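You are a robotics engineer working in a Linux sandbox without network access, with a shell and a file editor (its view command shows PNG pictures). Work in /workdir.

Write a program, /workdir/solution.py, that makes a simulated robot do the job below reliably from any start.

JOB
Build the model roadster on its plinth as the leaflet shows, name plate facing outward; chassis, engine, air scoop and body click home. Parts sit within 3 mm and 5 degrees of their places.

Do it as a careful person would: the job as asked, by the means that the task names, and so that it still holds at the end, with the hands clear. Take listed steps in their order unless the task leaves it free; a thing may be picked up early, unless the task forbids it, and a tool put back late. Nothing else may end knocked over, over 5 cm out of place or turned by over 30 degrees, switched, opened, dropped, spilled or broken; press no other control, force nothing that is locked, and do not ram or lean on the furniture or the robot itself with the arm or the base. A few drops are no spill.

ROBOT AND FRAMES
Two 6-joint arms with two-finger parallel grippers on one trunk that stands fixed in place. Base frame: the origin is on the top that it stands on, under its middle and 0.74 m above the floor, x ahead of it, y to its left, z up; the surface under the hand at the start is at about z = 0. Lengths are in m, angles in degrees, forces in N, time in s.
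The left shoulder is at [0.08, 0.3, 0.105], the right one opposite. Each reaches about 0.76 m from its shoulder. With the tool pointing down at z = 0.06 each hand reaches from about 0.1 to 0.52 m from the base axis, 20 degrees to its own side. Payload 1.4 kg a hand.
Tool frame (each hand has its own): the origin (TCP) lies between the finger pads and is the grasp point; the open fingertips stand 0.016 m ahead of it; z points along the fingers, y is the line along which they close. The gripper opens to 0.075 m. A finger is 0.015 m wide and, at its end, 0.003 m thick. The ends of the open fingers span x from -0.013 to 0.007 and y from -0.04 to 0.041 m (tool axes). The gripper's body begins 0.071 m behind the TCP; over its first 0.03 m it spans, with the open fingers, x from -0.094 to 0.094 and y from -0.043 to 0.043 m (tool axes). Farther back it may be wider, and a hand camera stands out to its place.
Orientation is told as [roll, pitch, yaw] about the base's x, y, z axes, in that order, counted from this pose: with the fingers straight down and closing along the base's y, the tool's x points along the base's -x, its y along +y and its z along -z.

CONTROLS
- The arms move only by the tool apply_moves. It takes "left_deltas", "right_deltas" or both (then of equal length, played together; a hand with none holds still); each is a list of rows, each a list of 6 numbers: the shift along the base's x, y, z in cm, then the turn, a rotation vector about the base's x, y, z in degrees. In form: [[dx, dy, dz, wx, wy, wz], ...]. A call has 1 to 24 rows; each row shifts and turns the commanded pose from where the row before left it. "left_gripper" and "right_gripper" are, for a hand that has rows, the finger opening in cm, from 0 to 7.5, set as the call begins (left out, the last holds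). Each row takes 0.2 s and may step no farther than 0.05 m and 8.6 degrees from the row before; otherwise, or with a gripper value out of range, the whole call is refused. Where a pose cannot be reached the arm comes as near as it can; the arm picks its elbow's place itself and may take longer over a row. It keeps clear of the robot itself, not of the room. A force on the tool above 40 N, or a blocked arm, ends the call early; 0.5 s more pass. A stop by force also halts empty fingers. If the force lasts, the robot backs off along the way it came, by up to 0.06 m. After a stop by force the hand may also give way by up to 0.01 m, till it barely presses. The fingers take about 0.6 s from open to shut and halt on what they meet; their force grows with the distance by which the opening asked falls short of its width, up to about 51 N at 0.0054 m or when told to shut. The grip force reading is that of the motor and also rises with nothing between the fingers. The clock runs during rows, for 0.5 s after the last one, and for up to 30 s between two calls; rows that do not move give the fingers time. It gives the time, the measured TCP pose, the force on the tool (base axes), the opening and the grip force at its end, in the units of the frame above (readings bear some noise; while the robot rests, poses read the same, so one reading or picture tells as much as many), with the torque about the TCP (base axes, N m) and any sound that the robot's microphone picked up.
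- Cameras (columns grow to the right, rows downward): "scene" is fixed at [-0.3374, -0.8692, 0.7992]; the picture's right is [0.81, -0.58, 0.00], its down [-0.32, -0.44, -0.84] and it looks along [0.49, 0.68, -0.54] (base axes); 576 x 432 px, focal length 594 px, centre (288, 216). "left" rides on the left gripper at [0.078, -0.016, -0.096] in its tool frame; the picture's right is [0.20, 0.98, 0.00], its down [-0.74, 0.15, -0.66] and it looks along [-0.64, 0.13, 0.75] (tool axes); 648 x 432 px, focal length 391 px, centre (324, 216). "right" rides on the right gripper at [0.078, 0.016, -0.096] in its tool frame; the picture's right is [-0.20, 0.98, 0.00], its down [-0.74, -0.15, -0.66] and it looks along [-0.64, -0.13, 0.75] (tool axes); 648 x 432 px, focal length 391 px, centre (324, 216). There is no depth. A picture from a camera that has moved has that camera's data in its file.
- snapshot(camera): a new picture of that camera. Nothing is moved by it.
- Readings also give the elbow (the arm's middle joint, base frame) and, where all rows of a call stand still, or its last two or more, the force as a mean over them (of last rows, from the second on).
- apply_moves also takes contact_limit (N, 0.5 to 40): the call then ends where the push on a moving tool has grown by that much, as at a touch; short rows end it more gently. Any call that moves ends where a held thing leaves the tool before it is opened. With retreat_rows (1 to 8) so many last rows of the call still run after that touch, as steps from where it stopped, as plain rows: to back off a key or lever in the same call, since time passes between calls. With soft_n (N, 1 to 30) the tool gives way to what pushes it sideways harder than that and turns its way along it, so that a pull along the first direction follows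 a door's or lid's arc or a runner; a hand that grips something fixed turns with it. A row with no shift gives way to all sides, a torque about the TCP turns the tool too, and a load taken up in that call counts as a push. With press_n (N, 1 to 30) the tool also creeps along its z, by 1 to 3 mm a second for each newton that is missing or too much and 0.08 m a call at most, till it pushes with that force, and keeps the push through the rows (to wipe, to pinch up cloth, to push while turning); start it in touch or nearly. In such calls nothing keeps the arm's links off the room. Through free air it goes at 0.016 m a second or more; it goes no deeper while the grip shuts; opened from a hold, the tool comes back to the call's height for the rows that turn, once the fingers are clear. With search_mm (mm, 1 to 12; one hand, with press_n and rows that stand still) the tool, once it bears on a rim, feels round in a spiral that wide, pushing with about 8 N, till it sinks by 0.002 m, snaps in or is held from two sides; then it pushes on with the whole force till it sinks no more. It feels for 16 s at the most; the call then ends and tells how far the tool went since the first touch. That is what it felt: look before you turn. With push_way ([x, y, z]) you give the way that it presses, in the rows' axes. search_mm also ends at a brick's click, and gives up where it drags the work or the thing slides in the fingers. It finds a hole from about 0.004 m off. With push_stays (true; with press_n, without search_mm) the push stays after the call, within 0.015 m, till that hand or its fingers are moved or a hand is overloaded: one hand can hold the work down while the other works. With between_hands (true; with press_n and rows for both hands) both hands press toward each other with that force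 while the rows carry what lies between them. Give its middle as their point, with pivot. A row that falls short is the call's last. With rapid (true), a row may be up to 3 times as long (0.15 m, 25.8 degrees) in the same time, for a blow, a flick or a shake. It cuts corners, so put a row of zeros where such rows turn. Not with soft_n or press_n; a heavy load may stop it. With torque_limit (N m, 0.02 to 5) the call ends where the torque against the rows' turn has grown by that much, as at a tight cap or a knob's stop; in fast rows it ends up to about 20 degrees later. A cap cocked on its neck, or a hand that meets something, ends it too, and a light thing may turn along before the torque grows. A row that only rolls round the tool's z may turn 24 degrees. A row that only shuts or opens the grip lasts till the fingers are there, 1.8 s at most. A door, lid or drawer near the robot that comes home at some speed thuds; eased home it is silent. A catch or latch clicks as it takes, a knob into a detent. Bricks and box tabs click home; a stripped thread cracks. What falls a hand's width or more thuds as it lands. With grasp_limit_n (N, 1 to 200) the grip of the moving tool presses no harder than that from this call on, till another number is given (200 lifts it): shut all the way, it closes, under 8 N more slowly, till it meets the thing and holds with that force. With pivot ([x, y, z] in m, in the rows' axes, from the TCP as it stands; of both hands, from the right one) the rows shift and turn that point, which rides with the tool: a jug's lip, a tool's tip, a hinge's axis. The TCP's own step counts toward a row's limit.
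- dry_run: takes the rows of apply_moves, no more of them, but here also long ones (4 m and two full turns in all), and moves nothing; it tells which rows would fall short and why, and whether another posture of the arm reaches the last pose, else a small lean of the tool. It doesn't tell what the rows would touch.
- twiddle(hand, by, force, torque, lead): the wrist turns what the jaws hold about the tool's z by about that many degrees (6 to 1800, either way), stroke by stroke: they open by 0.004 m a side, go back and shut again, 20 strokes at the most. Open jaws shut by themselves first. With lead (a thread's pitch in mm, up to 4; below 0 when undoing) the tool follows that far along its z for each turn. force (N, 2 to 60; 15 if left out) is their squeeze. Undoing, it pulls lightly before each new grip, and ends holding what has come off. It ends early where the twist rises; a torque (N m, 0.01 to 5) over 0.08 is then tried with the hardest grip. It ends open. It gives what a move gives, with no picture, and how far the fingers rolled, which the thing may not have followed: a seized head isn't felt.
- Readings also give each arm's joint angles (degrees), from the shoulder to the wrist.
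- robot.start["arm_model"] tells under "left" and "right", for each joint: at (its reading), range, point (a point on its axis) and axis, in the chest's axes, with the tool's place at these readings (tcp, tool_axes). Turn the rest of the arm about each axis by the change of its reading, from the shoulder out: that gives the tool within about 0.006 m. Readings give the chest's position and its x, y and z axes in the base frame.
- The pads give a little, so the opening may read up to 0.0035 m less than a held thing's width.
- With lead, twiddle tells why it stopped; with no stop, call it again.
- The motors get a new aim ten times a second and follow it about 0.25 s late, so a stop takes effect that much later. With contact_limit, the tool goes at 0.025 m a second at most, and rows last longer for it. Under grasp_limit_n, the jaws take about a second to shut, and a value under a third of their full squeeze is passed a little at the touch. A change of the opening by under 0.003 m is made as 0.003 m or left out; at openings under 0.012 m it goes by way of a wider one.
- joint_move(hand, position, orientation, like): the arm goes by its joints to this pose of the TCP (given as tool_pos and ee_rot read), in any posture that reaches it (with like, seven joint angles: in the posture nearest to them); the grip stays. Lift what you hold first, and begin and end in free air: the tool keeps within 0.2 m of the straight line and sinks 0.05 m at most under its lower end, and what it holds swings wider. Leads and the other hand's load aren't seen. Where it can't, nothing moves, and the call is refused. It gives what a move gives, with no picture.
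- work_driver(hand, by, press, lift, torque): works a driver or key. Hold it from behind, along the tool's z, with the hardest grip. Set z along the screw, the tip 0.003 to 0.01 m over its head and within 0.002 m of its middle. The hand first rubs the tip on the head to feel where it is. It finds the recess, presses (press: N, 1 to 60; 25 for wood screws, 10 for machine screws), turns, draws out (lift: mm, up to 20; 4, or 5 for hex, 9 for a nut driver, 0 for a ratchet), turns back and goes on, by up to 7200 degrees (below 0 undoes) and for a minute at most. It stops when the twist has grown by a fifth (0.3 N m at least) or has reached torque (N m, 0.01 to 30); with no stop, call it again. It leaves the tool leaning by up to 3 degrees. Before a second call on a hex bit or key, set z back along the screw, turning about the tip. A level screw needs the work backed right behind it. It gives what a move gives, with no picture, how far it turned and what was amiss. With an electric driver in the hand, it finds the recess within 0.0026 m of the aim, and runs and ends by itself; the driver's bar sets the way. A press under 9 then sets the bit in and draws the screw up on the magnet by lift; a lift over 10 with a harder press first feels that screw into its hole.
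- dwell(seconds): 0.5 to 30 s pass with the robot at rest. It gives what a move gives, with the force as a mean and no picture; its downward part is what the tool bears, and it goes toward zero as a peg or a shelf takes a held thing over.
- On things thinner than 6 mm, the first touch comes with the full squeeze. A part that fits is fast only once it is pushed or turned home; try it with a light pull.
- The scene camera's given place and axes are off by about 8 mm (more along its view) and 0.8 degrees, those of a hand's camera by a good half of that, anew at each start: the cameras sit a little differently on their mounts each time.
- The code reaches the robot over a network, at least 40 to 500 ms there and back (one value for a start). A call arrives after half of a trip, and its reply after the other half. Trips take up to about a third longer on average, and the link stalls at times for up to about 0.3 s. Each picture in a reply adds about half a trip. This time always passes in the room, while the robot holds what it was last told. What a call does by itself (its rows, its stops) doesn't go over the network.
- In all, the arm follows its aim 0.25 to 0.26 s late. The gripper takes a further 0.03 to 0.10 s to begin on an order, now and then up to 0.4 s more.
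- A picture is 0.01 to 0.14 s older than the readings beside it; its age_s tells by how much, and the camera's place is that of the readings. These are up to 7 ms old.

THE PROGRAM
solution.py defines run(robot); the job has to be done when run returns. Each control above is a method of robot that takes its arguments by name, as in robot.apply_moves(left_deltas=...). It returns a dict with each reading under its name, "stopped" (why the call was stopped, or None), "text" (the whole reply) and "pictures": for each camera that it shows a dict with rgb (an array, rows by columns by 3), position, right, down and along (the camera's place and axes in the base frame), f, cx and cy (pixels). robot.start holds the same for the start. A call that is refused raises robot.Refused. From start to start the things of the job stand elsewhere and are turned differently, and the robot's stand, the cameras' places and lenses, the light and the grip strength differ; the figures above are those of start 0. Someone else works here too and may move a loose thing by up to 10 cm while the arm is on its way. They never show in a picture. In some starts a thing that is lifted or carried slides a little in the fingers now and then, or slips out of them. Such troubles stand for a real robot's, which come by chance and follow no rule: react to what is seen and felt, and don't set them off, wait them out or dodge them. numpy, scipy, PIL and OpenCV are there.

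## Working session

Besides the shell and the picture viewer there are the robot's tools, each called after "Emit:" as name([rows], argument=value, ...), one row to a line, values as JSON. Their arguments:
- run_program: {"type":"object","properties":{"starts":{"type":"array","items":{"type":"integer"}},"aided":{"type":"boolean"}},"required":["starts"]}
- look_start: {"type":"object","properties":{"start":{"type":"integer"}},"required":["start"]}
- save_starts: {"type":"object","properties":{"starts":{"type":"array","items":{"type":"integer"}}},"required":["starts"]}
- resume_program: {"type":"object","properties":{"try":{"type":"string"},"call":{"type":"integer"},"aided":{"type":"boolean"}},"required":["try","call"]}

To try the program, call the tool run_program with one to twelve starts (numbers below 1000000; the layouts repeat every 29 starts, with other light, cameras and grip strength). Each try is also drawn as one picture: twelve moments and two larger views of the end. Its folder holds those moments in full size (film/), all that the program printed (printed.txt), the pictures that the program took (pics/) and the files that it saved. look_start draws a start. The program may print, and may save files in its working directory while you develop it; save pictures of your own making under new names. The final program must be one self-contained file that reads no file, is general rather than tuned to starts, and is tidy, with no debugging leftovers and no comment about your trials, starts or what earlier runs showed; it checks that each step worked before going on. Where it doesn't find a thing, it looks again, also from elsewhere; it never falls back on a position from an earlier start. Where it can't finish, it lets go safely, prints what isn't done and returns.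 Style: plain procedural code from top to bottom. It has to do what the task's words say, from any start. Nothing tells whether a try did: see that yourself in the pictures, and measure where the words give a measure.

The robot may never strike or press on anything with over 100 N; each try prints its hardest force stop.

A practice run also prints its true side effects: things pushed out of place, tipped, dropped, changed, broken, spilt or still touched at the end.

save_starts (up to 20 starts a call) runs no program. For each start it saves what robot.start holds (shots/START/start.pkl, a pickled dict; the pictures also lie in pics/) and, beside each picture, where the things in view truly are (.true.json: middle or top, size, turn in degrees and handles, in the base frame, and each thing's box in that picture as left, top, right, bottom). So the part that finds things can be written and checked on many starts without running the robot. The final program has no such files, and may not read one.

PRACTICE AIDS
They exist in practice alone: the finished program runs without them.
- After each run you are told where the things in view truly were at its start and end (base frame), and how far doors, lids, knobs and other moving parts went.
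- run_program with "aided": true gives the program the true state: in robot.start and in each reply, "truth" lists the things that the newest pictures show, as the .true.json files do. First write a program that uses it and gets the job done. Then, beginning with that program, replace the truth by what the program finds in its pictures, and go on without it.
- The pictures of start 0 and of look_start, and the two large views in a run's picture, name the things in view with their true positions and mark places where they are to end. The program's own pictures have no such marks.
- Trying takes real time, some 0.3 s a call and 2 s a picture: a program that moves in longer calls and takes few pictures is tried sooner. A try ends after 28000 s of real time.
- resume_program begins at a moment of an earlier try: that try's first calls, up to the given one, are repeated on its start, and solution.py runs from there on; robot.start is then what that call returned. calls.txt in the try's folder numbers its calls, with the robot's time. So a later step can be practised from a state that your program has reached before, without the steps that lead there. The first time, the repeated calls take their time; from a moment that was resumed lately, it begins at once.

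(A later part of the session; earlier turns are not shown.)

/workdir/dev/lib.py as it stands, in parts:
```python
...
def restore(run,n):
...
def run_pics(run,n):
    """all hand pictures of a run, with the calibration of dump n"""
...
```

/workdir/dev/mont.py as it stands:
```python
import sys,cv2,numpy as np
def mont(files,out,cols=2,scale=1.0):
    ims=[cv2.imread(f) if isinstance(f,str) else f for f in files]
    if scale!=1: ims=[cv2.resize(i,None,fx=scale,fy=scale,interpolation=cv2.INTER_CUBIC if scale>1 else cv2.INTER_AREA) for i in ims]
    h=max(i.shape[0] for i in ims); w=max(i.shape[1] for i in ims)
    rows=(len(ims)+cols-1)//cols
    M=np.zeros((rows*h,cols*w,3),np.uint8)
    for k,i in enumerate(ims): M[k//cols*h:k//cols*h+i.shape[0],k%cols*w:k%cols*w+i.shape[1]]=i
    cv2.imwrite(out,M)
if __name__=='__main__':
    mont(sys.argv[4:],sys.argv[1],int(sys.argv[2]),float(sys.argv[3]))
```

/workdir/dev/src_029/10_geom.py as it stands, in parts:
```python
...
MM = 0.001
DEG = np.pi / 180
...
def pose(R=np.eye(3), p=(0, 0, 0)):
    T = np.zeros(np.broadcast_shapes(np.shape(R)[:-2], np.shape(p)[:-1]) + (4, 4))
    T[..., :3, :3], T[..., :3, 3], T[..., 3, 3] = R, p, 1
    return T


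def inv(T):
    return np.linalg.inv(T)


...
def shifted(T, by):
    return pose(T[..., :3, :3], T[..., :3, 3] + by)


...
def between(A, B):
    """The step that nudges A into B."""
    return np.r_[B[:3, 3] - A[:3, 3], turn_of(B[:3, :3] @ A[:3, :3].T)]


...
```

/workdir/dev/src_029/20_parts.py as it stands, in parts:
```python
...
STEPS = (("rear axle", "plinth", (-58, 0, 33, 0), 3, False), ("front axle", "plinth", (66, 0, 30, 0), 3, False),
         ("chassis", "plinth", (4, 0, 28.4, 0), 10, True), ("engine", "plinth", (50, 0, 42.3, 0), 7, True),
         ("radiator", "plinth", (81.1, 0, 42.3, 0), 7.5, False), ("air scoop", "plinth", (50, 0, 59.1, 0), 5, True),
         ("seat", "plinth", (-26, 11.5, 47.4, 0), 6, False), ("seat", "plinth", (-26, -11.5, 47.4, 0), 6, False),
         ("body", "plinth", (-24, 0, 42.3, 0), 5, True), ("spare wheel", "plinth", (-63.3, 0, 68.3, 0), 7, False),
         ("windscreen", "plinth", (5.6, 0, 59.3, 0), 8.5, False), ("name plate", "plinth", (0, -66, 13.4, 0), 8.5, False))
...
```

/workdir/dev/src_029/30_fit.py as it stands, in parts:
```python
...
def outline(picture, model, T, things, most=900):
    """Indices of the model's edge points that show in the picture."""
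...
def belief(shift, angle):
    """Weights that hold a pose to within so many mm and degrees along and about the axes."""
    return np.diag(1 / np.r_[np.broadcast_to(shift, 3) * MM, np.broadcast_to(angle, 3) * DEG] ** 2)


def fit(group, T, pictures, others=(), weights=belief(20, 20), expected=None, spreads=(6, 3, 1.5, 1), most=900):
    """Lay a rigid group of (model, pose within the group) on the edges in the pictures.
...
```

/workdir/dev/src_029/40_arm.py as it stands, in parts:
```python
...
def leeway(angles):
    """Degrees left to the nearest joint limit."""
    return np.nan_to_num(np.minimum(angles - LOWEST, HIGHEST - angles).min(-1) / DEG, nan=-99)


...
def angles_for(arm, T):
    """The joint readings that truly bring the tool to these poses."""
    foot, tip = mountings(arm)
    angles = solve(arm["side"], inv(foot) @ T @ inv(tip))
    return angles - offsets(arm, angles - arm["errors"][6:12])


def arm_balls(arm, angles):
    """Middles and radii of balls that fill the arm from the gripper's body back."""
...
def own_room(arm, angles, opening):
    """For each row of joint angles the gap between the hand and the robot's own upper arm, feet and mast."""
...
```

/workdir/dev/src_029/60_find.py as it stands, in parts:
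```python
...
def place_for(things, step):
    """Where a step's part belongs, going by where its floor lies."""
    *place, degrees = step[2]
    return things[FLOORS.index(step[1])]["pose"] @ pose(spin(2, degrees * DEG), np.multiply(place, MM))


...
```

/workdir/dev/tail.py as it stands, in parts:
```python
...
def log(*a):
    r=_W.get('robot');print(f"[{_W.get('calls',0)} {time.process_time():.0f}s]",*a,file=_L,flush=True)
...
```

```bash
cd /workdir && awk '/^\[626 /,/^\[693 /' runs/029_start105/log.txt | cut -c1-200; sed -n 639,672p runs/029_start105/calls.txt | tr '\n' ';'; echo; awk '/PLAN body/{n++} n>=5' runs/029_start105/log.txt | grep -v check | head -40 | cut -c1-200; echo; awk '/PLAN body/{n++} n>=1' runs/029_start88/log.txt | grep -v check | head -24 | cut -c1-200
```

```text
[626 327s] inspect body #120 [ 283. -234.   23.] yaw -82 up [0.0, 0.0, 1.0] [(1.3, 0), (0.83, 179), (0.78, 179), (0.78, 179)] 2.8
[626 328s] PLAN body right final width 58 tilt 22 22
[630 329s]   refit body #121 0.7 [-0.1  0.8 -0.  -0.3  0.2 -0.1]
[639 329s]   gripped 57.2 of 57.6 [-0.2 -0.3 -1.3 -0.2  0.1 -0.5]
[642 330s]   load #122 0.63 [-0.9 -0.2 -0.3  0.  -0.3 -0.1]
[646 331s]   load #123 0.69 [ 0.3  0.  -0.4  0.1  0.2 -0. ]
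[646 332s]   refit plinth #124 0.64 [ 0.5 -0.9 -0.3  0.1  0.   0.2]
[651 334s]   load #125 0.7 [ 1.2  0.   3.5 -0.1  0.8  0.1]
[693 363s] survey [('chass', 398, 345), ('coach', 352, -211), ('plint', 355, 87), ('leafl', 613, 43), ('body', 285, -236), ('name ', 440, -242), ('spare', 371, -273), ('winds', 417, -141)]
639 1353.3 s apply_moves;640 1354.9 s apply_moves;641 1356.2 s apply_moves;642 1356.3 s snapshot;643 1362.7 s apply_moves;644 1363.7 s apply_moves;645 1364.7 s apply_moves;646 1364.9 s snapshot;647 1367.9 s apply_moves;648 1368.9 s apply_moves;649 1370.1 s apply_moves;650 1375.8 s apply_moves;651 1375.9 s snapshot;652 1378.3 s apply_moves;653 1379.2 s apply_moves;654 1380.0 s apply_moves;655 1381.4 s apply_moves;656 1382.3 s apply_moves;657 1384.1 s apply_moves;658 1385.5 s apply_moves;659 1386.8 s apply_moves;660 1391.8 s apply_moves;661 1395.9 s apply_moves;662 1396.0 s snapshot;663 1398.5 s apply_moves;664 1398.6 s snapshot;665 1401.2 s apply_moves;666 1401.3 s snapshot;667 1403.7 s apply_moves;668 1403.8 s snapshot;669 1405.7 s apply_moves;670 1406.0 s snapshot;671 1406.4 s dry_run;672 1408.8 s apply_moves;
[955 482s] PLAN body right final width 58 tilt 22 22
[959 483s]   refit body #169 0.69 [-0.4  0.5 -0.1 -0.4  0.2  0.2]
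[967 483s]   gripped 57.2 of 57.6 [-0.1  0.7 -0.2 -0.1 -0.1  0. ]
[970 484s]   load #170 0.66 [-0.1 -0.1 -0.3  0.  -0.5 -0. ]
[976 485s]   load #171 0.7 [ 0.5  0.   1.9 -0.1 -2.5  0.1]
[1014 510s] survey [('chass', 397, 344), ('coach', 353, -211), ('plint', 355, 87), ('leafl', 613, 43), ('body', 288, -239), ('name ', 440, -242), ('spare', 371, -273), ('winds', 417, -140)]
[1017 511s]   refit plinth #172 0.58 [ 0.7 -0.7 -0.3 -0.   0.1 -0.2]
[1019 512s]   refit plinth #174 0.6 [-0.1  0.4  0.5  0.1  0.  -0.1]
[1021 513s]   refit plinth #176 0.58 [ 0.4  0.2 -0.1 -0.5  0.1  0.1]
[1032 517s] inspect body #178 [ 287. -239.   24.] yaw -84 up [0.0, 0.0, 1.0] [(1.33, 0), (0.71, 177), (0.54, 179), (0.53, 179)] 2.9
[1032 518s] PLAN body right final width 58 tilt 22 22
[1036 519s]   refit body #179 0.68 [-0.7  1.3 -0.6 -0.6  0.2 -0.1]
[1043 519s]   gripped 57.2 of 57.6 [ 0.4  0.4  0.5 -0.2 -0.  -0. ]
[1046 519s]   load #180 0.64 [-0.7 -0.2 -0.4 -0.1 -0.9 -0.2]
[1050 520s]   load #181 0.66 [ 0.3  0.  -0.4  0.2  0.2 -0.1]
[1050 521s]   refit plinth #182 0.68 [-1.3  1.2 -0.4  0.6  0.1  0.7]
[1053 522s]   load #183 0.66 [ 0.1  0.  -0.3  0.   0.5  0.1]
[1053 522s]   refit plinth #184 0.68 [-0.2 -0.8  0.2  0.2  0.3 -0.1]
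[1056 523s]   load #185 0.64 [ 0.2 -0.  -0.1 -0.   0.2  0.1]
[1056 524s]   refit plinth #186 0.65 [ 0.2 -0.2  0.1 -0.1 -0.4 -0.4]
[1058 524s]   load #187 0.64 [-0.2  0.  -0.  -0.  -0.   0. ]
[1058 525s]   refit plinth #188 0.66 [-0.1  0.5  0.2  0.  -0.3  0.2]
[1061 525s]   hover [-0.2 -0.8  7.9 -0.3  0.2  0. ]
[1063 525s]   down 3 0 [ 0.2 -0.3 -0.1 -0.5  0.3  0. ] 57.2
[1064 525s]   down 7 0 [-0.3 -0.5 -1.  -0.7  0.5 -0. ] 57.2
[1065 525s]   down 12 0 [-1.3 -0.6 -2.7 -0.4  0.6  0.1] 57.2
[1066 525s]   down 17 0 [-1.5 -0.9 -4.2 -0.4  0.6  0.1] 57.2
[1067 525s]    !! ['heard: snap'] None
[1067 525s]   down 22 0 [-3.1 -2.4 -7.6 -0.4  0.6  0.1] 57.2
[1068 525s]   down 12.100000000000001 0 [-0.1 -0.5 -4.   0.2 -0.4 -0. ] 57.2
[1069 525s]   down 4.4 0 [ 0.5 -0.1 -2.4 -0.2 -0.2 -0. ] 57.2
[1070 525s]   down 1 0 [ 1.   0.1 -0.7 -0.1 -0.3 -0.1] 57.2
[1074 525s] DONE body
[1080 529s] inspect spare wheel #189 [ 371. -272.   15.] yaw -79 up [0.0, -0.0, 1.0] [(1.73, 0), (1.22, 2), (1.01, 1)] 3.2
[1080 534s] PLAN spare wheel right final width 30 tilt 29 30
[1082 534s]   refit spare wheel #190 0.77 [ 0.9  0.7 -0.3  0.1 -0.   0.1]
[1088 534s]   gripped 28.6 of 30.0 [ 0.9  0.6  0.4 -0.3  0.3  0.2]
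[1091 535s]   load #191 0.76 [-0.9 -0.3  0.   0.  -0.6 -0. ]
[1095 535s]   load #192 0.8 [-0.   0.   0.1  0.   0.2 -0. ]
[1095 536s]   refit plinth #193 0.63 [ 0.   0.2 -0.9 -0.4  0.2  0. ]

[582 550s] PLAN body left final width 58 tilt 0 0
[585 554s]   refit plinth #107 0.66 [-1.4 -1.2 -0.4 -0.3  0.1  0.3]
[587 556s]   refit plinth #109 0.63 [-0.6  0.5 -0.6 -0.   0.2 -0.2]
[590 557s]   refit plinth #111 0.64 [-0.9 -0.2 -1.9  0.1  0.3 -0.2]
[600 562s] inspect body #113 [ 141. -132.   23.] yaw 29 up [0.0, -0.01, 1.0] [(1.57, 0), (0.82, 178), (0.62, 179), (0.54, 179)] 2.8
[600 563s] PLAN body left final width 58 tilt 14 15
[603 563s]   refit body #114 0.73 [ 1.   0.6  1.2  0.2 -0.1 -0.1]
[610 563s]   gripped 57.3 of 57.6 [-0.4  0.   1.1 -0.   0.  -0.2]
[613 563s]   load #115 0.71 [ 0.6  0.  -1.4  0.1  0.3 -0.2]
[618 564s]   load #116 0.73 [ 0.  -0.  -0.   0.1  0.   0.1]
[618 565s]   refit plinth #117 0.68 [ 3.3 -0.2  2.7 -0.2 -0.1  0.3]
[625 566s]   load #118 0.71 [-0.4  0.   2.1 -0.  -2.4  0.1]
[665 589s] survey [('chass', 239, 378), ('coach', 247, -136), ('plint', 226, 109), ('leafl', 483, 129), ('body', 140, -132), ('name ', 327, -185), ('spare', 254, -201), ('winds', 326, -79)]
[668 590s]   refit plinth #119 0.65 [ 0.3  0.5  0.3  0.1 -0.1  0.2]
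[670 591s]   refit plinth #121 0.64 [-1.1 -0.4 -0.3 -0.1  0.2 -0.1]
[672 593s]   refit plinth #123 0.65 [-0.6  0.4 -0.   0.1  0.1 -0.2]
[683 597s] inspect body #125 [ 140. -133.   23.] yaw 29 up [0.0, -0.01, 1.0] [(1.6, 0), (0.83, 179), (0.58, 179), (0.53, 179)] 2.8
[683 598s] PLAN body left final width 58 tilt 14 14
[686 598s]   refit body #126 0.74 [ 0.3  0.5  1.1  0.2 -0.  -0. ]
[690 598s]   gripped 57.3 of 57.6 [-0.1  0.4 -0.3 -0.3  0.  -0.2]
[693 599s]   load #127 0.61 [ 0.1  0.1 -0.4 -0.1 -0.2 -0. ]
[698 600s]   load #128 0.66 [ 0.3 -0.1 -0.4  0.1  0.3 -0.1]
[698 601s]   refit plinth #129 0.69 [ 2.1  0.1 -0.1  0.2 -0.   0.4]
[700 601s]   load #130 0.71 [ 0.3  0.  -0.3 -0.   0.3  0. ]
```

```bash
cd /workdir && sed -n '/^def restore/,$p' dev/lib.py; cat > dev/g2.py <<'E'
exec(open("/workdir/dev/lib.py").read())
for run,n in (('029_start105',123),('029_start105',181),('029_start88',116)):
    d,w,pics=restore(run,n);arm=pics[0]['arm'];print(run,n,arm['hand'],(pics[0]['angles']/DEG).round(1))
    step=STEPS[8];goal=place_for(w['things'],step)
    for off in ((-4,0,46),(-4,0,30),(-4,0,11),(0,0,0)):
        a=angles_for(arm,goal@pose(p=np.multiply(off,MM))@inv(d['held']));print(off,(a/DEG).round(1),leeway(a).round(1))
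E
python dev/g2.py
```

```text
def restore(run,n):
    d=pickle.load(open(rundir(run)+f'/o/{n:03d}.pkl','rb'));things=[dict(t,model=KIT[t['kind']]) for t in d['things']]
    arms={h:dict(hand=h,side=s,errors=USUAL_ERRORS,opening=.075,load=None,barred=[],bias=np.zeros(6)) for h,s in SIDES.items()}
    for h,e in d.get('errors',{}).items(): arms[h]['errors']=e
    for a in arms.values(): a['angles']=a['aim']=mirrored(a,PARK)
    pics=[]
    for p in d['pics']:
        a=arms[p['hand']];a.update(grey=p['grey'],mount=p['mount']);rgb=cv2.imdecode(p['rgb'],1)
        q=dict(p,arm=a,rgb=rgb,grain=1.0,tone=cv2.GaussianBlur(TONES[rgb],(0,0),0.6),cam=p['hand']);q['free']=beside_gripper(q);pics.append(q)
    return d,dict(arms=list(arms.values()),things=things,plinth=things[2],in_vain=[]),pics
import json
def run_pics(run,n):
    """all hand pictures of a run, with the calibration of dump n"""
    d,w,_=restore(run,n);rd=rundir(run);out=[]
    for k in sorted(glob.glob(rd+'/o/*.pkl')):
        e=pickle.load(open(k,'rb'))
        for p in e['pics']:
            a=w['arms'][p['hand']=='right'];a.update(grey=p['grey'],mount=p['mount'])
        if all('grey' in a for a in w['arms']): break
    for a in w['arms']:
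        j=json.load(open(rd+f"/pics/000_{a['hand']}.json"));s=a['side']
        st=pickle.load(open(f"/workdir/shots/{rd.split('start')[-1]}/start.pkl",'rb'))
        a['read_mount']=inv(read_pose(st,a['hand']))@camera_pose(st['pictures'][a['hand']])
        a.setdefault('mount',a['read_mount']);a.setdefault('grey',w['arms'][0].get('grey'))
    def get(f):
        a=w['arms'][f.endswith('right.png')];j=json.load(open(f[:-3]+'json'));rgb=cv2.imread(f)[:,:,::-1].copy()
        ang=solve(a['side'],camera_pose(j)@inv(a['read_mount']))
        p=dict(arm=a,angles=ang,opening=.075,rgb=rgb,f=j['f'],centre=np.array([j['cx'],j['cy']])-.5,pose=tool_at(a,ang)@a['mount'],tone=cv2.GaussianBlur(TONES[rgb],(0,0),.6),cam=a['hand']);p['free']=beside_gripper(p);return p
    return w,[f for f in sorted(glob.glob(rd+'/pics/*.png')) if 'scene' not in f][2:],get
029_start105 123 right [ 50.4  51.2 -55.9 -14.7 -11.8 -33.2]
(-4, 0, 46) [ 50.9  50.  -54.3 -16.2 -12.1 -33.6] 11.7
(-4, 0, 30) [ 50.9  47.9 -46.6 -21.7 -12.1 -33.7] 19.4
(-4, 0, 11) [ 50.9  46.6 -39.9 -27.1 -12.2 -33.7] 25.1
(0, 0, 0) [ 51.2  45.1 -34.9 -30.7 -12.2 -34. ] 28.7
029_start105 181 right [ 50.5  57.7 -70.2  -6.4 -12.  -33.7]
(-4, 0, 46) [ 50.8  54.2 -62.9 -10.8 -12.5 -33.9] 3.1
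(-4, 0, 30) [ 50.8  50.5 -52.2 -17.9 -12.5 -33.9] 13.8
(-4, 0, 11) [ 50.8  48.6 -44.2 -23.9 -12.5 -33.9] 21.8
(0, 0, 0) [ 51.1  46.8 -38.5 -27.8 -12.6 -34.2] 25.8
029_start88 116 left [-54.6   9.8  12.2  -9.1   4.1 -32.7]
(-4, 0, 46) [-54.9   9.9  11.9  -9.    4.9 -32.6] 7.0
(-4, 0, 30) [-55.   10.5  14.9 -12.5   4.9 -32.5] 10.5
(-4, 0, 11) [-55.   11.4  18.3 -16.8   4.9 -32.4] 14.8
(0, 0, 0) [-55.5  12.8  19.2 -19.    4.8 -32. ] 17.0
```

```bash
cd /workdir && cat dev/show.py; awk '/PLAN body/{n++} n>=2 && n<=4' runs/029_start105/log.txt | grep "load\|refit pl\|PLAN" | cut -c1-120; python dev/show.py 029_start105 1500 1100 123 124 125 181 182 184
```

```text
import sys,glob,cv2,numpy as np
# show.py run cols size n...   overlay pictures of a run
r,cols,size=sys.argv[1],int(sys.argv[2]),int(sys.argv[3]);d=sorted(glob.glob(f'/workdir/runs/{r}'))[0]
ims=[cv2.imread(f'{d}/o/{int(n):03d}.jpg') for n in sys.argv[4:]]
ims=[cv2.resize(i,None,fx=size/i.shape[0],fy=size/i.shape[0],interpolation=cv2.INTER_AREA) for i in ims]
rows=[[]]
for i in ims:
    if sum(j.shape[1] for j in rows[-1])+i.shape[1]>cols and rows[-1]: rows.append([])
    rows[-1].append(i)
rows=[np.hstack(r) for r in rows];w=max(r.shape[1] for r in rows)
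cv2.imwrite('/tmp/a.png',np.vstack([np.pad(r,((0,2),(0,w-r.shape[1]),(0,0))) for r in rows]))
[711 373s] PLAN body right final width 58 tilt 22 22
[725 375s]   load #134 0.66 [-0.1 -0.1 -0.3 -0.3 -0.2 -0.2]
[728 376s]   load #135 0.7 [ 0.2 -0.  -0.2 -0.1  0.2  0. ]
[777 400s]   refit plinth #136 0.57 [ 1.6  0.2 -0.4  0.1  0.  -0.1]
[779 402s]   refit plinth #138 0.61 [-0.6  0.1  0.3  0.1  0.  -0.1]
[781 403s]   refit plinth #140 0.6 [ 0.5 -0.5 -0.3 -0.5  0.  -0.3]
[785 405s]   refit plinth #142 0.55 [-1.9  0.  -0.5  0.6 -0.   0.1]
[793 410s] PLAN body right final width 58 tilt 22 22
[809 412s]   load #146 0.67 [-0.  -0.1 -0.2 -0.2 -0.4  0.1]
[815 413s]   load #147 0.68 [ 0.1 -0.  -0.2 -0.1  0.3  0.1]
[860 438s]   refit plinth #148 0.58 [ 1.1 -0.4 -0.3 -0.  -0.1 -0.2]
[862 440s]   refit plinth #150 0.61 [-0.2  0.5  0.6 -0.   0.1 -0. ]
[864 441s]   refit plinth #152 0.6 [ 0.2 -0.1 -0.  -0.4  0.1  0.1]
[875 448s] PLAN body right final width 58 tilt 22 22
[888 450s]   load #156 0.68 [ 0.4 -0.1  0.1 -0.2 -0.5 -0. ]
[892 451s]   load #157 0.71 [ 0.1  0.  -0.   0.1  0.1  0.1]
[892 452s]   refit plinth #158 0.65 [-0.8  1.4  0.1  0.7 -0.   0.5]
[897 453s]   load #159 0.69 [ 0.  -0.  -0.  -0.2  0.1 -0.1]
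[939 474s]   refit plinth #160 0.57 [ 1.6 -0.2  0.2 -0.3 -0.1 -0.1]
[941 475s]   refit plinth #162 0.59 [-1.   0.4  0.2  0.2  0.2 -0. ]
[943 476s]   refit plinth #164 0.59 [ 0.2 -0.6 -0.3 -0.7 -0.  -0.2]
[947 478s]   refit plinth #166 0.54 [-1.3 -0.5 -0.5  0.4 -0.3 -0.3]
```

View /tmp/a.png

```text
read_image /tmp/a.png failed: ret.returncode=1, ret.stderr=b'convert: the picture is 3882x6612 pixels; each side may be at most 4096\n'
```

```bash
cd /workdir && python dev/show.py 029_start105 1500 400 123 124 125 158 159 181 182 184
```

```text
(no output)
```

View /tmp/a.png

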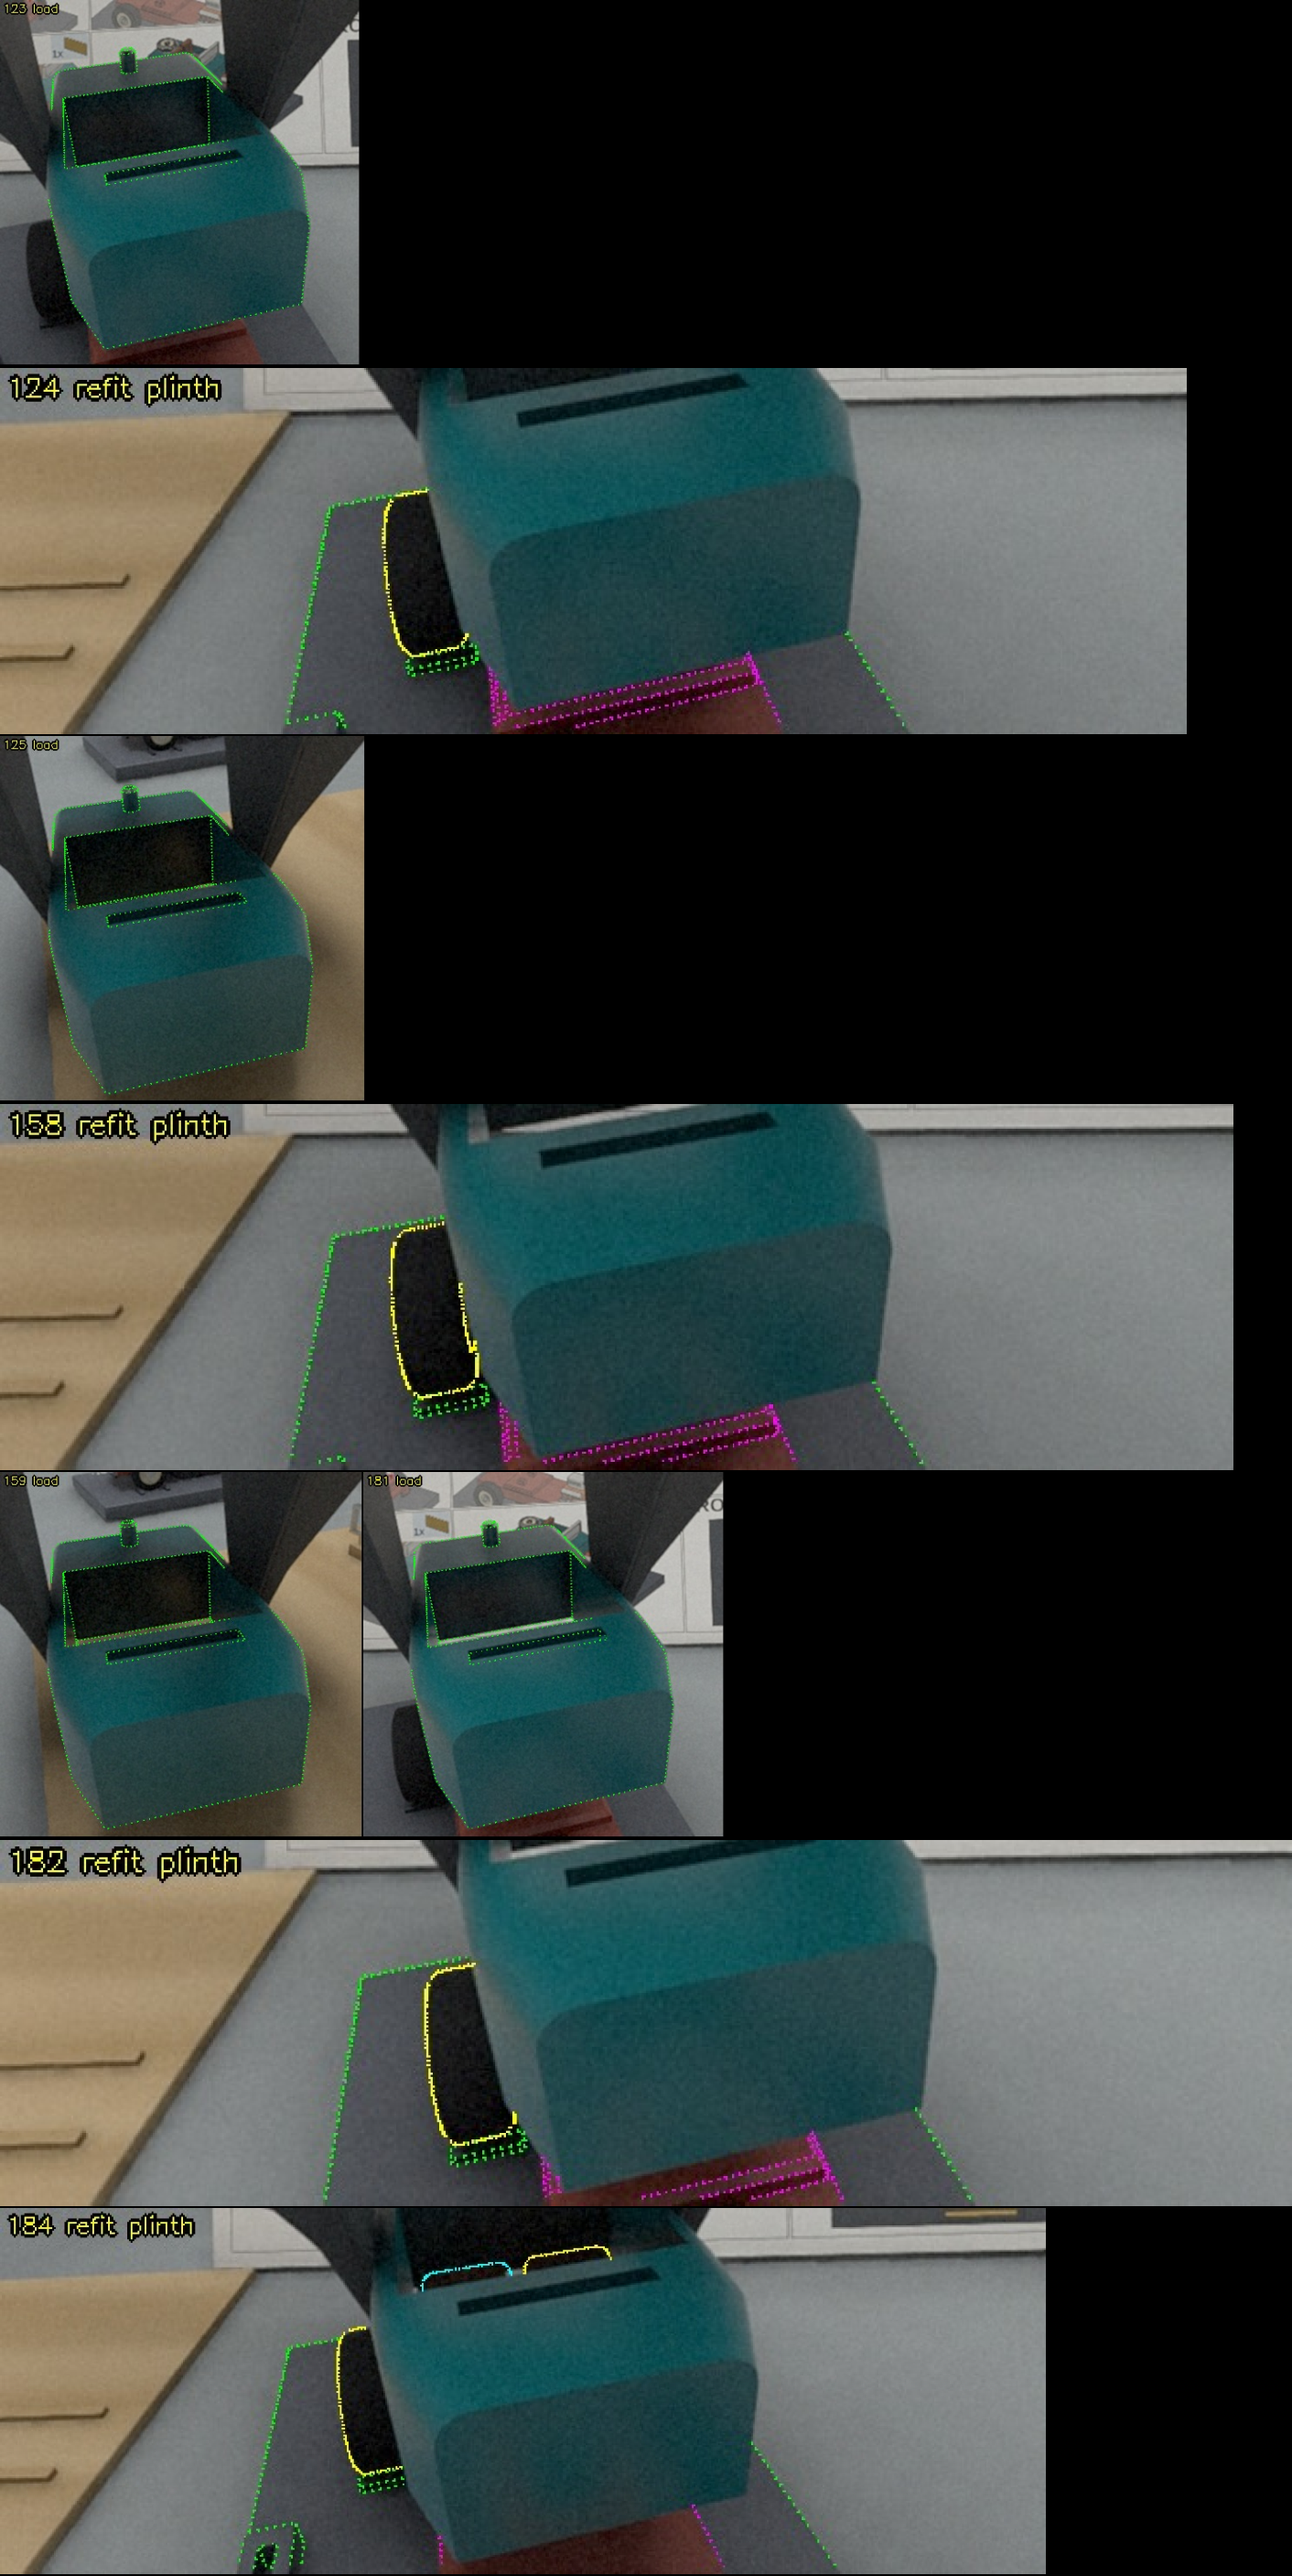

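```bash
cd /workdir && python dev/show.py 029_start105 1500 250 34 39 40 46 47 49 50 52 53 54
```

```text
(no output)
```

View /tmp/a.png

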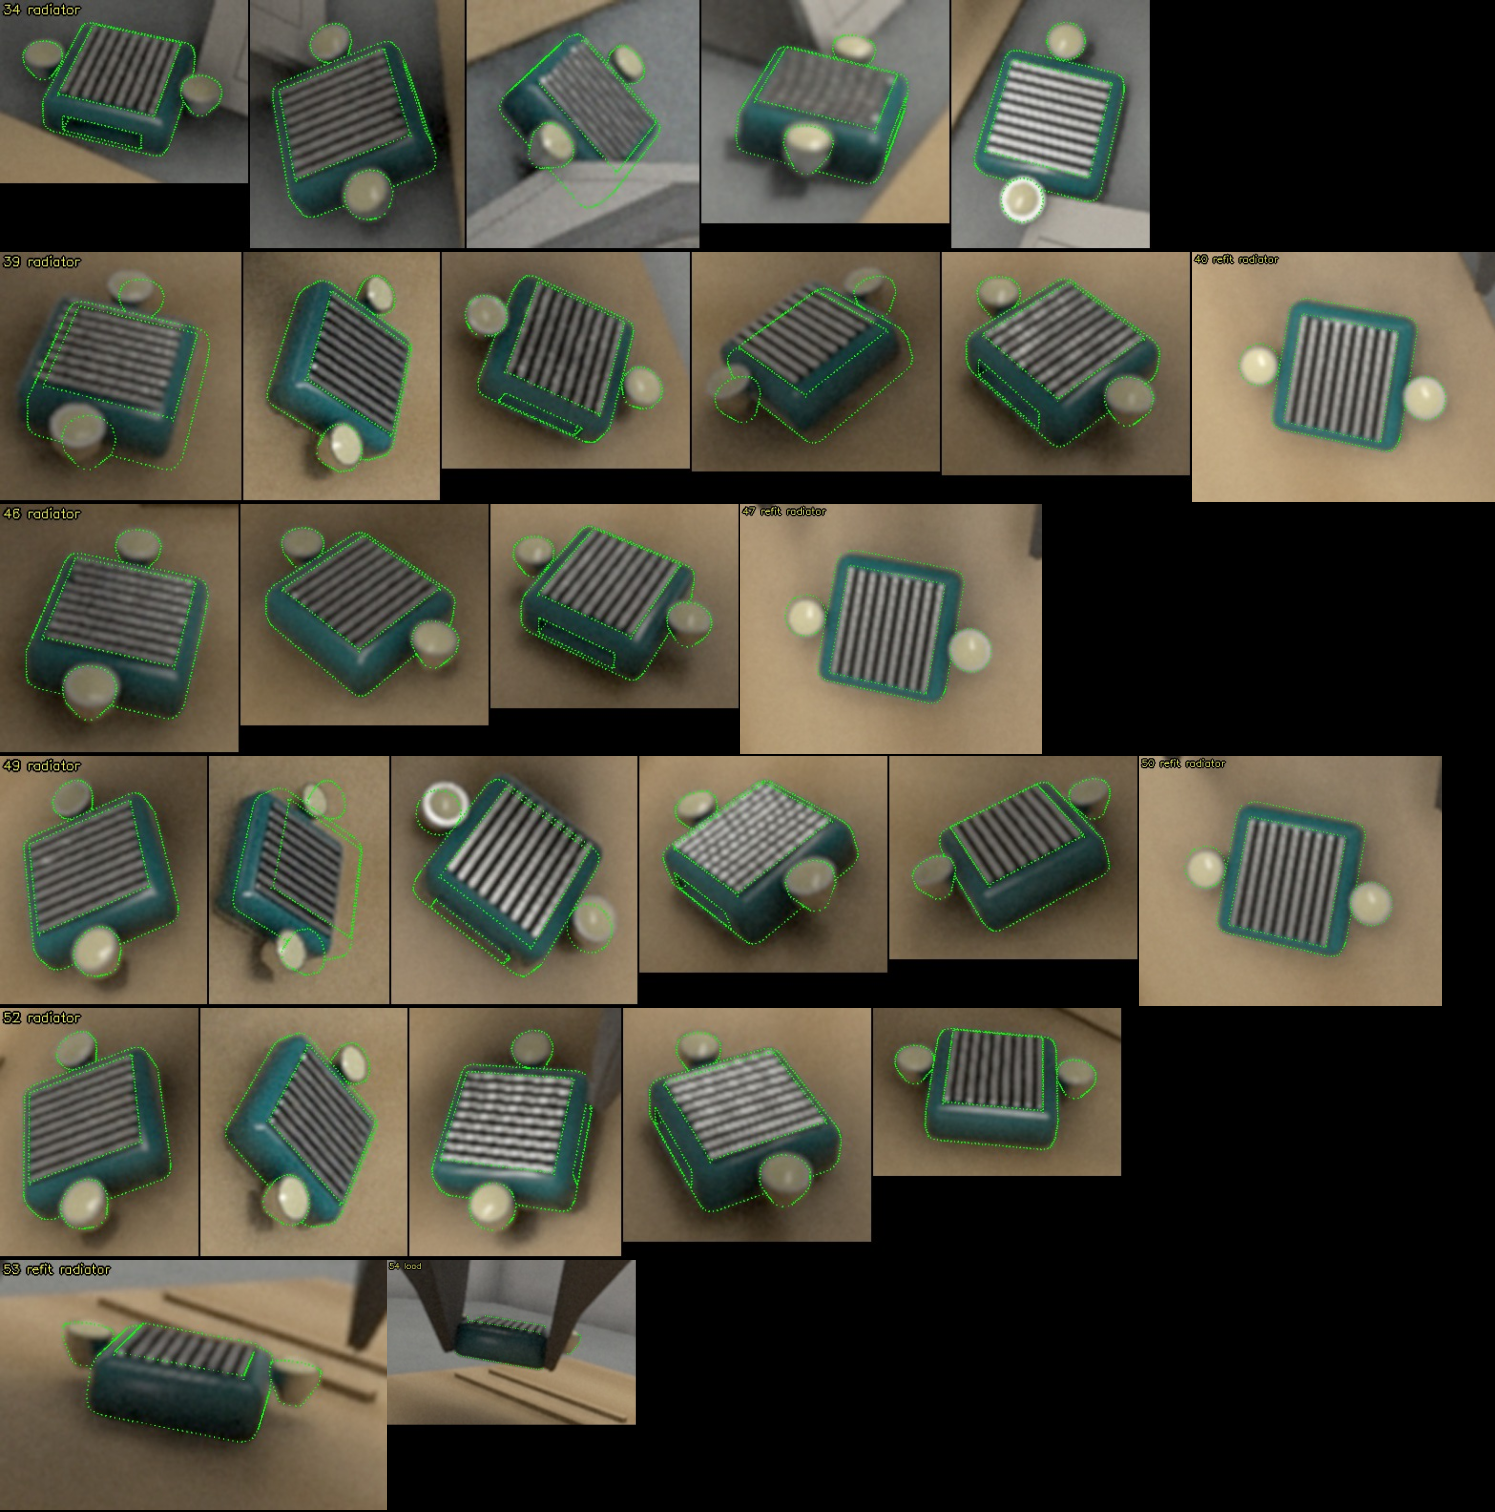

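Emit:
save_starts(starts=[105,104,88,93])

```text
shots/105: start.pkl, pics/000_scene.true.json, pics/000_right.true.json, pics/000_left.true.json
shots/104: start.pkl, pics/000_scene.true.json, pics/000_right.true.json, pics/000_left.true.json
shots/88: start.pkl, pics/000_scene.true.json, pics/000_right.true.json, pics/000_left.true.json
shots/93: start.pkl, pics/000_scene.true.json, pics/000_right.true.json, pics/000_left.true.json
```

```bash
cd /workdir && cat > dev/g3.py <<'E'
exec(open("/workdir/dev/lib.py").read())
w,files,get=run_pics('029_start105',34);b=w['things'][0];T=b['pose'];print(T[:3,3]/MM)
for f in files:
    n=int(f.split('/')[-1][:3 if f.split('/')[-1][3]=='_' else 4])
    if not 150<n<480 or 'left' not in f or f.split('/')[-1][3]!='_': continue
    p=get(f)
    if len(outline(p,b['model'],T,[(b['model'],T)]))<100: continue
    fs=[fit([(b['model'],np.eye(4))],shifted(b['pose'],(x*MM,0,0)),[p],(),belief((8,8,1),(.5,.5,3)),None,(6,3,1.5),200) for x in (0,7,14,21,28)]
    F=max(fs,key=lambda f:f[1]);print(n,round(F[1],2),(between(b['pose'],F[0])/np.repeat([MM,DEG],3)).round()[[0,1,5]],end='; ')
E
python dev/g3.py
```

```text
[370.791 342.582   0.003]
156 0.42 [-0.  1.  1.]; 159 0.62 [-1. -0. -1.]; 161 0.59 [-1.  1. -1.]; 179 0.63 [-1.  2. -0.]; 183 0.65 [ 0. -2. -0.]; 198 0.7 [2. 3. 0.]; 201 0.69 [2. 2. 0.]; 219 0.74 [1. 1. 0.]; 221 0.69 [-1. -1. -0.]; 231 0.66 [-0. -2. -0.]; 234 0.67 [ 0. -0. -0.]; 237 0.62 [-0.  0. -0.]; 245 0.57 [-0.  0.  0.]; 248 0.59 [ 2. -1. -0.]; 259 0.69 [1. 0. 0.]; 268 0.62 [-1. -1. -0.]; 271 0.69 [ 2. -0. -0.]; 274 0.66 [-0. -1.  0.]; 277 0.68 [ 1. -1. -0.]; 292 0.7 [2. 1. 0.]; 301 0.64 [ 1. -0. -0.]; 303 0.62 [2. 1. 0.]; 305 0.68 [ 3.  1. -0.]; 309 0.57 [2. 1. 0.]; 317 0.49 [1. 1. 0.]; 319 0.58 [2. 2. 0.]; 327 0.69 [ 2.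  1. -0.]; 329 0.63 [ 0.  2. -0.]; 333 0.61 [1. 0. 0.]; 335 0.67 [ 1. -0. -0.]; 349 0.68 [16.  3.  1.]; 358 0.65 [15.  1.  1.]; 360 0.67 [16.  1.  2.]; 362 0.68 [17.  3.  1.]; 365 0.66 [16.  1.  1.]; 379 0.69 [25.  0.  4.]; 388 0.65 [24. -0.  4.]; 391 0.61 [25. -1.  4.]; 393 0.6 [25.  1.  3.]; 395 0.68 [24.  0.  3.]; 406 0.65 [26.  3.  3.]; 437 0.75 [28.  1.  2.]; 447 0.74 [27.  4.  3.]; 452 0.53 [29.  2.  3.]; 462 0.5 [28.  2.  3.]; 465 0.53 [28.  3.  2.]; 
```

```bash
cd /workdir && awk '/PLAN air/{n++} n==3' runs/029_start104/log.txt | cut -c1-150 | grep -v "refit\| load #" | head -70; cat > /tmp/g.py <<'E'
exec(open("/workdir/dev/lib.py").read())
import re
L=open('/workdir/runs/029_start104/log.txt').read()
n=int(re.findall(r'\[4[34]\d \d+s\]   load #(\d+)',L)[0])
d,w,pics=restore('029_start104',n);arm=pics[0]['arm'];a=pics[0]['angles'];print(n,(a/DEG).round(1),own_room(arm,a[None],0.022))
m,r=arm_balls(arm,a);print(np.c_[m,r].round(3)[8:])
E
python /tmp/g.py
```

```text
[296 160s] PLAN air scoop left final width 22 tilt 30 60
[308 161s]   gripped 21.0 of 22.2 [-1.6  0.5  1.5 -0.1 -0.2 -0. ]
[317 164s]   hover [-0.3 -0.1  7.8 -0.1 -0.  -0. ]
[319 165s]   down 3 0 [ 1.1 -3.2  6.6 -0.3 -0.2  0. ] 21.0
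[320 165s]   down 3 5 [ 0.2  1.2  6.9  0.3 -0.2  0.2] 21.0
[321 165s]   down 2 7 [-3.2  4.5  2.8  1.3  0.7  0.1] 21.0
[322 165s]   down 1 0 [-3.5  5.3  2.2  0.3  0.1 -0.3] 21.0
[329 169s]   load2 #58 0.59 [ 0.3  0.1 -0.4 -0.1 -1.3 -0.1]
[331 169s]   hover [-0.3 -0.5  7.9 -0.   0.1 -0. ]
[333 169s]   down 3 0 [ 1.1 -1.1  7.6 -0.4  0.1  0.2] 21.0
[334 169s]   down 3 5 [-2.   4.   3.1  1.3  0.3  0. ] 21.0
[336 169s]   down 7 0 [-0.3  5.3  1.7  1.1 -0.5  0.1] 21.0
[338 169s]   down 1 0 [ 0.5  4.2  2.9 -0.   0.1 -0.2] 21.0
[343 173s]   load2 #62 0.59 [ 0.9  0.2 -0.9  0.1 -1.1 -0.3]
[344 173s]   hover [-0.3  0.4  7.2 -0.2  0.  -0.1]
[346 173s]   down 3 0 [ 0.5  1.   2.6  0.4 -0.   0.2] 21.0
[347 173s]   down 7 0 [ 1.3  2.8  1.   0.7 -0.2  0.3] 21.0
[349 173s]   down 12 0 [ 2.4  4.3 -1.7  1.1 -0.   0.7] 21.0
[351 173s]   down 17 0 [ 2.8  5.4 -3.1  1.1  0.2  0.8] 21.0
[353 174s]   down 1 0 [ 1.9  2.3  2.2 -0.7  0.1 -0.1] 21.0
[358 178s]   load2 #66 0.59 [-0.4  0.1  0.6 -0.  -0.2 -0.2]
[361 178s]   hover [ 0.7 -1.1  7.5  0.1 -0.1 -0.1]
[363 178s]   down 3 0 [ 0.5  0.4  6.7  0.3 -0.   0.5] 21.0
[364 178s]   down 3 5 [-2.5  1.7  2.3  1.   0.6  0.2] 21.0
[366 178s]   down 7 0 [-0.6  2.1  0.6  0.7 -0.2  0.3] 21.0
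[368 178s]   down 12 0 [-0.4  2.8 -1.2  1.  -0.1  0.3] 21.0
[370 178s]   down 17 0 [ 0.7  4.4 -3.4  1.3 -0.3  0.7] 21.0
[372 178s]   down 22 0 [ 0.7  6.6 -6.3  1.6  0.2  0.7] 21.0
[374 178s]   down 1 0 [ 0.6  1.7  2.  -1.4  0.1 -0.3] 21.0
[379 182s]   load2 #70 0.62 [ 0.5 -0.  -0.6 -0.  -0.  -0.1]
[380 182s]   hover [-1.3 -0.4  8.2 -0.4 -0.1  0.1]
[382 182s]   down 3 0 [ 0.1  0.1  1.9  0.2 -0.1  0.1] 21.0
[383 182s]   down 7 0 [-0.2  1.3  0.6  0.6 -0.4  0.2] 21.0
[385 182s]   down 12 0 [ 0.3  2.5 -2.2  1.1 -0.   0.4] 21.0
[387 182s]   down 17 0 [ 1.   4.  -3.5  1.2 -0.2  0.6] 21.0
[389 182s]   down 22 0 [ 1.4  5.9 -6.3  1.2  0.   0.8] 21.0
[391 182s]   down 1 0 [ 0.1  0.3  1.8 -1.5 -0.  -0.6] 21.0
[396 187s]   load2 #74 0.6 [ 0.6 -0.1 -0.8 -0.1  0.1 -0.1]
[397 187s]   hover [ 1.8  0.9  7.8  0.1 -0.2 -0.1]
[399 187s]   down 3 0 [ 0.7 -0.1  2.4  0.1 -0.   0.2] 21.0
[400 187s]   down 7 0 [ 2.8  2.   1.1  0.5 -0.3  0.3] 21.0
[402 187s]   down 12 0 [ 3.   3.6 -1.7  1.2 -0.1  0.5] 21.0
[404 187s]   down 17 0 [ 4.5  5.1 -3.2  1.  -0.3  0.6] 21.0
[406 187s]   down 1 0 [ 2.7  0.9  2.2 -1.3  0.1 -0.2] 21.0
[411 192s]   load2 #78 0.62 [-0.  -0.  -0.   0.   0.4  0. ]
[413 192s]   hover [-0.7 -2.2  7.8  0.1 -0.1 -0.2]
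[415 192s]   down 3 0 [ 0.6 -1.4  7.2 -0.1  0.2  0.2] 21.0
[417 192s]   down 3 5 [-2.5  1.5  1.9  1.   0.5  0.3] 21.0
[419 192s]   down 7 0 [-1.7  1.1  0.7  0.8 -0.3  0.4] 21.0
[421 192s]   down 12 0 [-0.4  3.2 -2.4  1.1 -0.1  0.6] 21.0
[423 192s]   down 17 0 [ 0.   4.6 -3.7  1.1 -0.1  0.7] 21.0
[425 192s]   down 22 0 [ 0.3  6.1 -6.3  1.2  0.   0.8] 21.0
[427 192s]   down 1 0 [-1.   0.9  2.  -1.7  0.  -0.3] 21.0
[433 197s]   load2 #82 0.58 [-0.2 -0.1  0.2  0.   0.2  0.1]
[435 197s]   hover [-1.   1.9  6.7  0.   0.1  0. ]
[437 197s]   down 3 0 [ 1.  -0.5  2.4  0.   0.1  0.1] 21.0
[438 197s]   down 7 0 [ 1.1  2.1  1.3  0.3 -0.2  0.1] 21.0
[440 197s]   down 12 0 [ 1.3  3.6 -1.1  0.8  0.   0.2] 21.0
[442 197s]   down 17 0 [ 2.4  4.9 -3.2  1.   0.1  0.4] 21.0
[444 197s]   down 1 0 [ 2.   1.2  2.3 -1.3  0.2 -0.4] 21.0
[451 198s]    !! ['the left forearm leant on something, up to 5 N'] None
[454 198s]    !! ['the left forearm leant on something, up to 6 N'] None
[495 231s] survey [('chass', 286, 344), ('coach', 286, -190), ('plint', 227, 101), ('leafl', 524, 61), ('body', 172, -81), ('name ', 363, -242), ('spa
[503 234s] inspect air scoop #84 [361. 343.  14.] yaw -168 up [-0.0, 0.0, 1.0] [(1.62, 0), (1.1, 179), (1.08, 179), (1.05, 179)] 2.6
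79 [-29.3 -29.6  53.3 -41.5 -47.5 -58.9] [0.044]
[[ 0.186  0.173  0.185  0.034]
 [ 0.191  0.198  0.208  0.034]
 [ 0.195  0.218  0.223  0.04 ]
 [ 0.235  0.195  0.24   0.04 ]
 [ 0.211  0.209  0.287  0.035]
 [ 0.172  0.231  0.292  0.045]
 [ 0.025  0.316  0.365  0.04 ]
 [ 0.072  0.288  0.341  0.04 ]
 [ 0.12   0.261  0.318  0.04 ]
 [-0.044  0.355  0.333  0.045]
 [-0.016  0.339  0.278  0.045]
 [ 0.015  0.322  0.217  0.045]
 [ 0.043  0.306  0.161  0.045]
 [ 0.071  0.29   0.105  0.045]]
```

```bash
cd /workdir && awk '/^\[444 /,/^\[503 /' runs/029_start104/log.txt | cut -c1-200; sed -n 443,466p runs/029_start104/calls.txt | tr '\n' ';'; grep -n "inspect air\|PLAN air" runs/029_start104/log.txt | cut -c1-200; ls runs/029_start104/film; grep -l "leant" runs/*/log.txt
```

```text
[444 197s]   down 1 0 [ 2.   1.2  2.3 -1.3  0.2 -0.4] 21.0
[450 198s]   load #83 0.67 [ 0.9 -0.1  0.   0.  -0.1  0.1]
[451 198s]    !! ['the left forearm leant on something, up to 5 N'] None
[454 198s]    !! ['the left forearm leant on something, up to 6 N'] None
[495 231s] survey [('chass', 286, 344), ('coach', 286, -190), ('plint', 227, 101), ('leafl', 524, 61), ('body', 172, -81), ('name ', 363, -242), ('spare', 290, -256), ('seat', 336, -51), ('seat', 149,
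[503 234s] inspect air scoop #84 [361. 343.  14.] yaw -168 up [-0.0, 0.0, 1.0] [(1.62, 0), (1.1, 179), (1.08, 179), (1.05, 179)] 2.6
443 805.9 s dry_run;444 807.5 s apply_moves;445 808.6 s apply_moves;446 814.2 s apply_moves;447 816.1 s apply_moves;448 817.9 s apply_moves;449 823.6 s apply_moves;450 823.8 s snapshot;451 826.0 s apply_moves;452 826.8 s apply_moves;453 827.6 s apply_moves;454 829.3 s apply_moves;455 830.1 s apply_moves;456 831.9 s apply_moves;457 833.4 s apply_moves;458 834.6 s apply_moves;459 840.4 s apply_moves;460 843.0 s apply_moves;461 843.1 s snapshot;462 845.5 s apply_moves;463 845.6 s snapshot;464 848.2 s apply_moves;465 848.3 s snapshot;466 850.7 s apply_moves;93:[248 108s] inspect air scoop #42 [413. 298.   8.] yaw -119 up [-0.0, -1.0, -0.0] [(2.06, 0), (0.9, 179), (0.75, 179), (0.65, 179)] 2.5
94:[248 125s] PLAN air scoop left ('lay-by', (array([345., 364.,  13.]), 'yaw', -173, 'up', [0.0, -1.0, 0.0])) width 22 tilt 14 15
96:[266 136s] inspect air scoop #44 [414. 298.   6.] yaw -119 up [-0.0, -1.0, -0.0] [(1.41, 0), (0.66, 179), (0.55, 178), (0.47, 179)] 2.5
97:[266 151s] PLAN air scoop left ('lay-by', (array([366., 326.,  13.]), 'yaw', -168, 'up', [0.0, -1.0, 0.0])) width 15 tilt 0 0
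102:[296 157s] inspect air scoop #48 [366. 327.  12.] yaw -168 up [0.0, -1.0, -0.0] [(1.34, 0), (0.97, 179), (0.92, 179), (0.86, 179)] 2.5
103:[296 160s] PLAN air scoop left final width 22 tilt 30 60
194:[503 234s] inspect air scoop #84 [361. 343.  14.] yaw -168 up [-0.0, 0.0, 1.0] [(1.62, 0), (1.1, 179), (1.08, 179), (1.05, 179)] 2.6
195:[503 235s] PLAN air scoop left final width 14 tilt 0 0
00_0s.png
01_50s.png
02_121s.png
03_195s.png
04_274s.png
05_429s.png
06_629s.png
07_926s.png
08_1084s.png
09_1370s.png
10_1602s.png
11_1845s.png
runs/029_start104/log.txt
```

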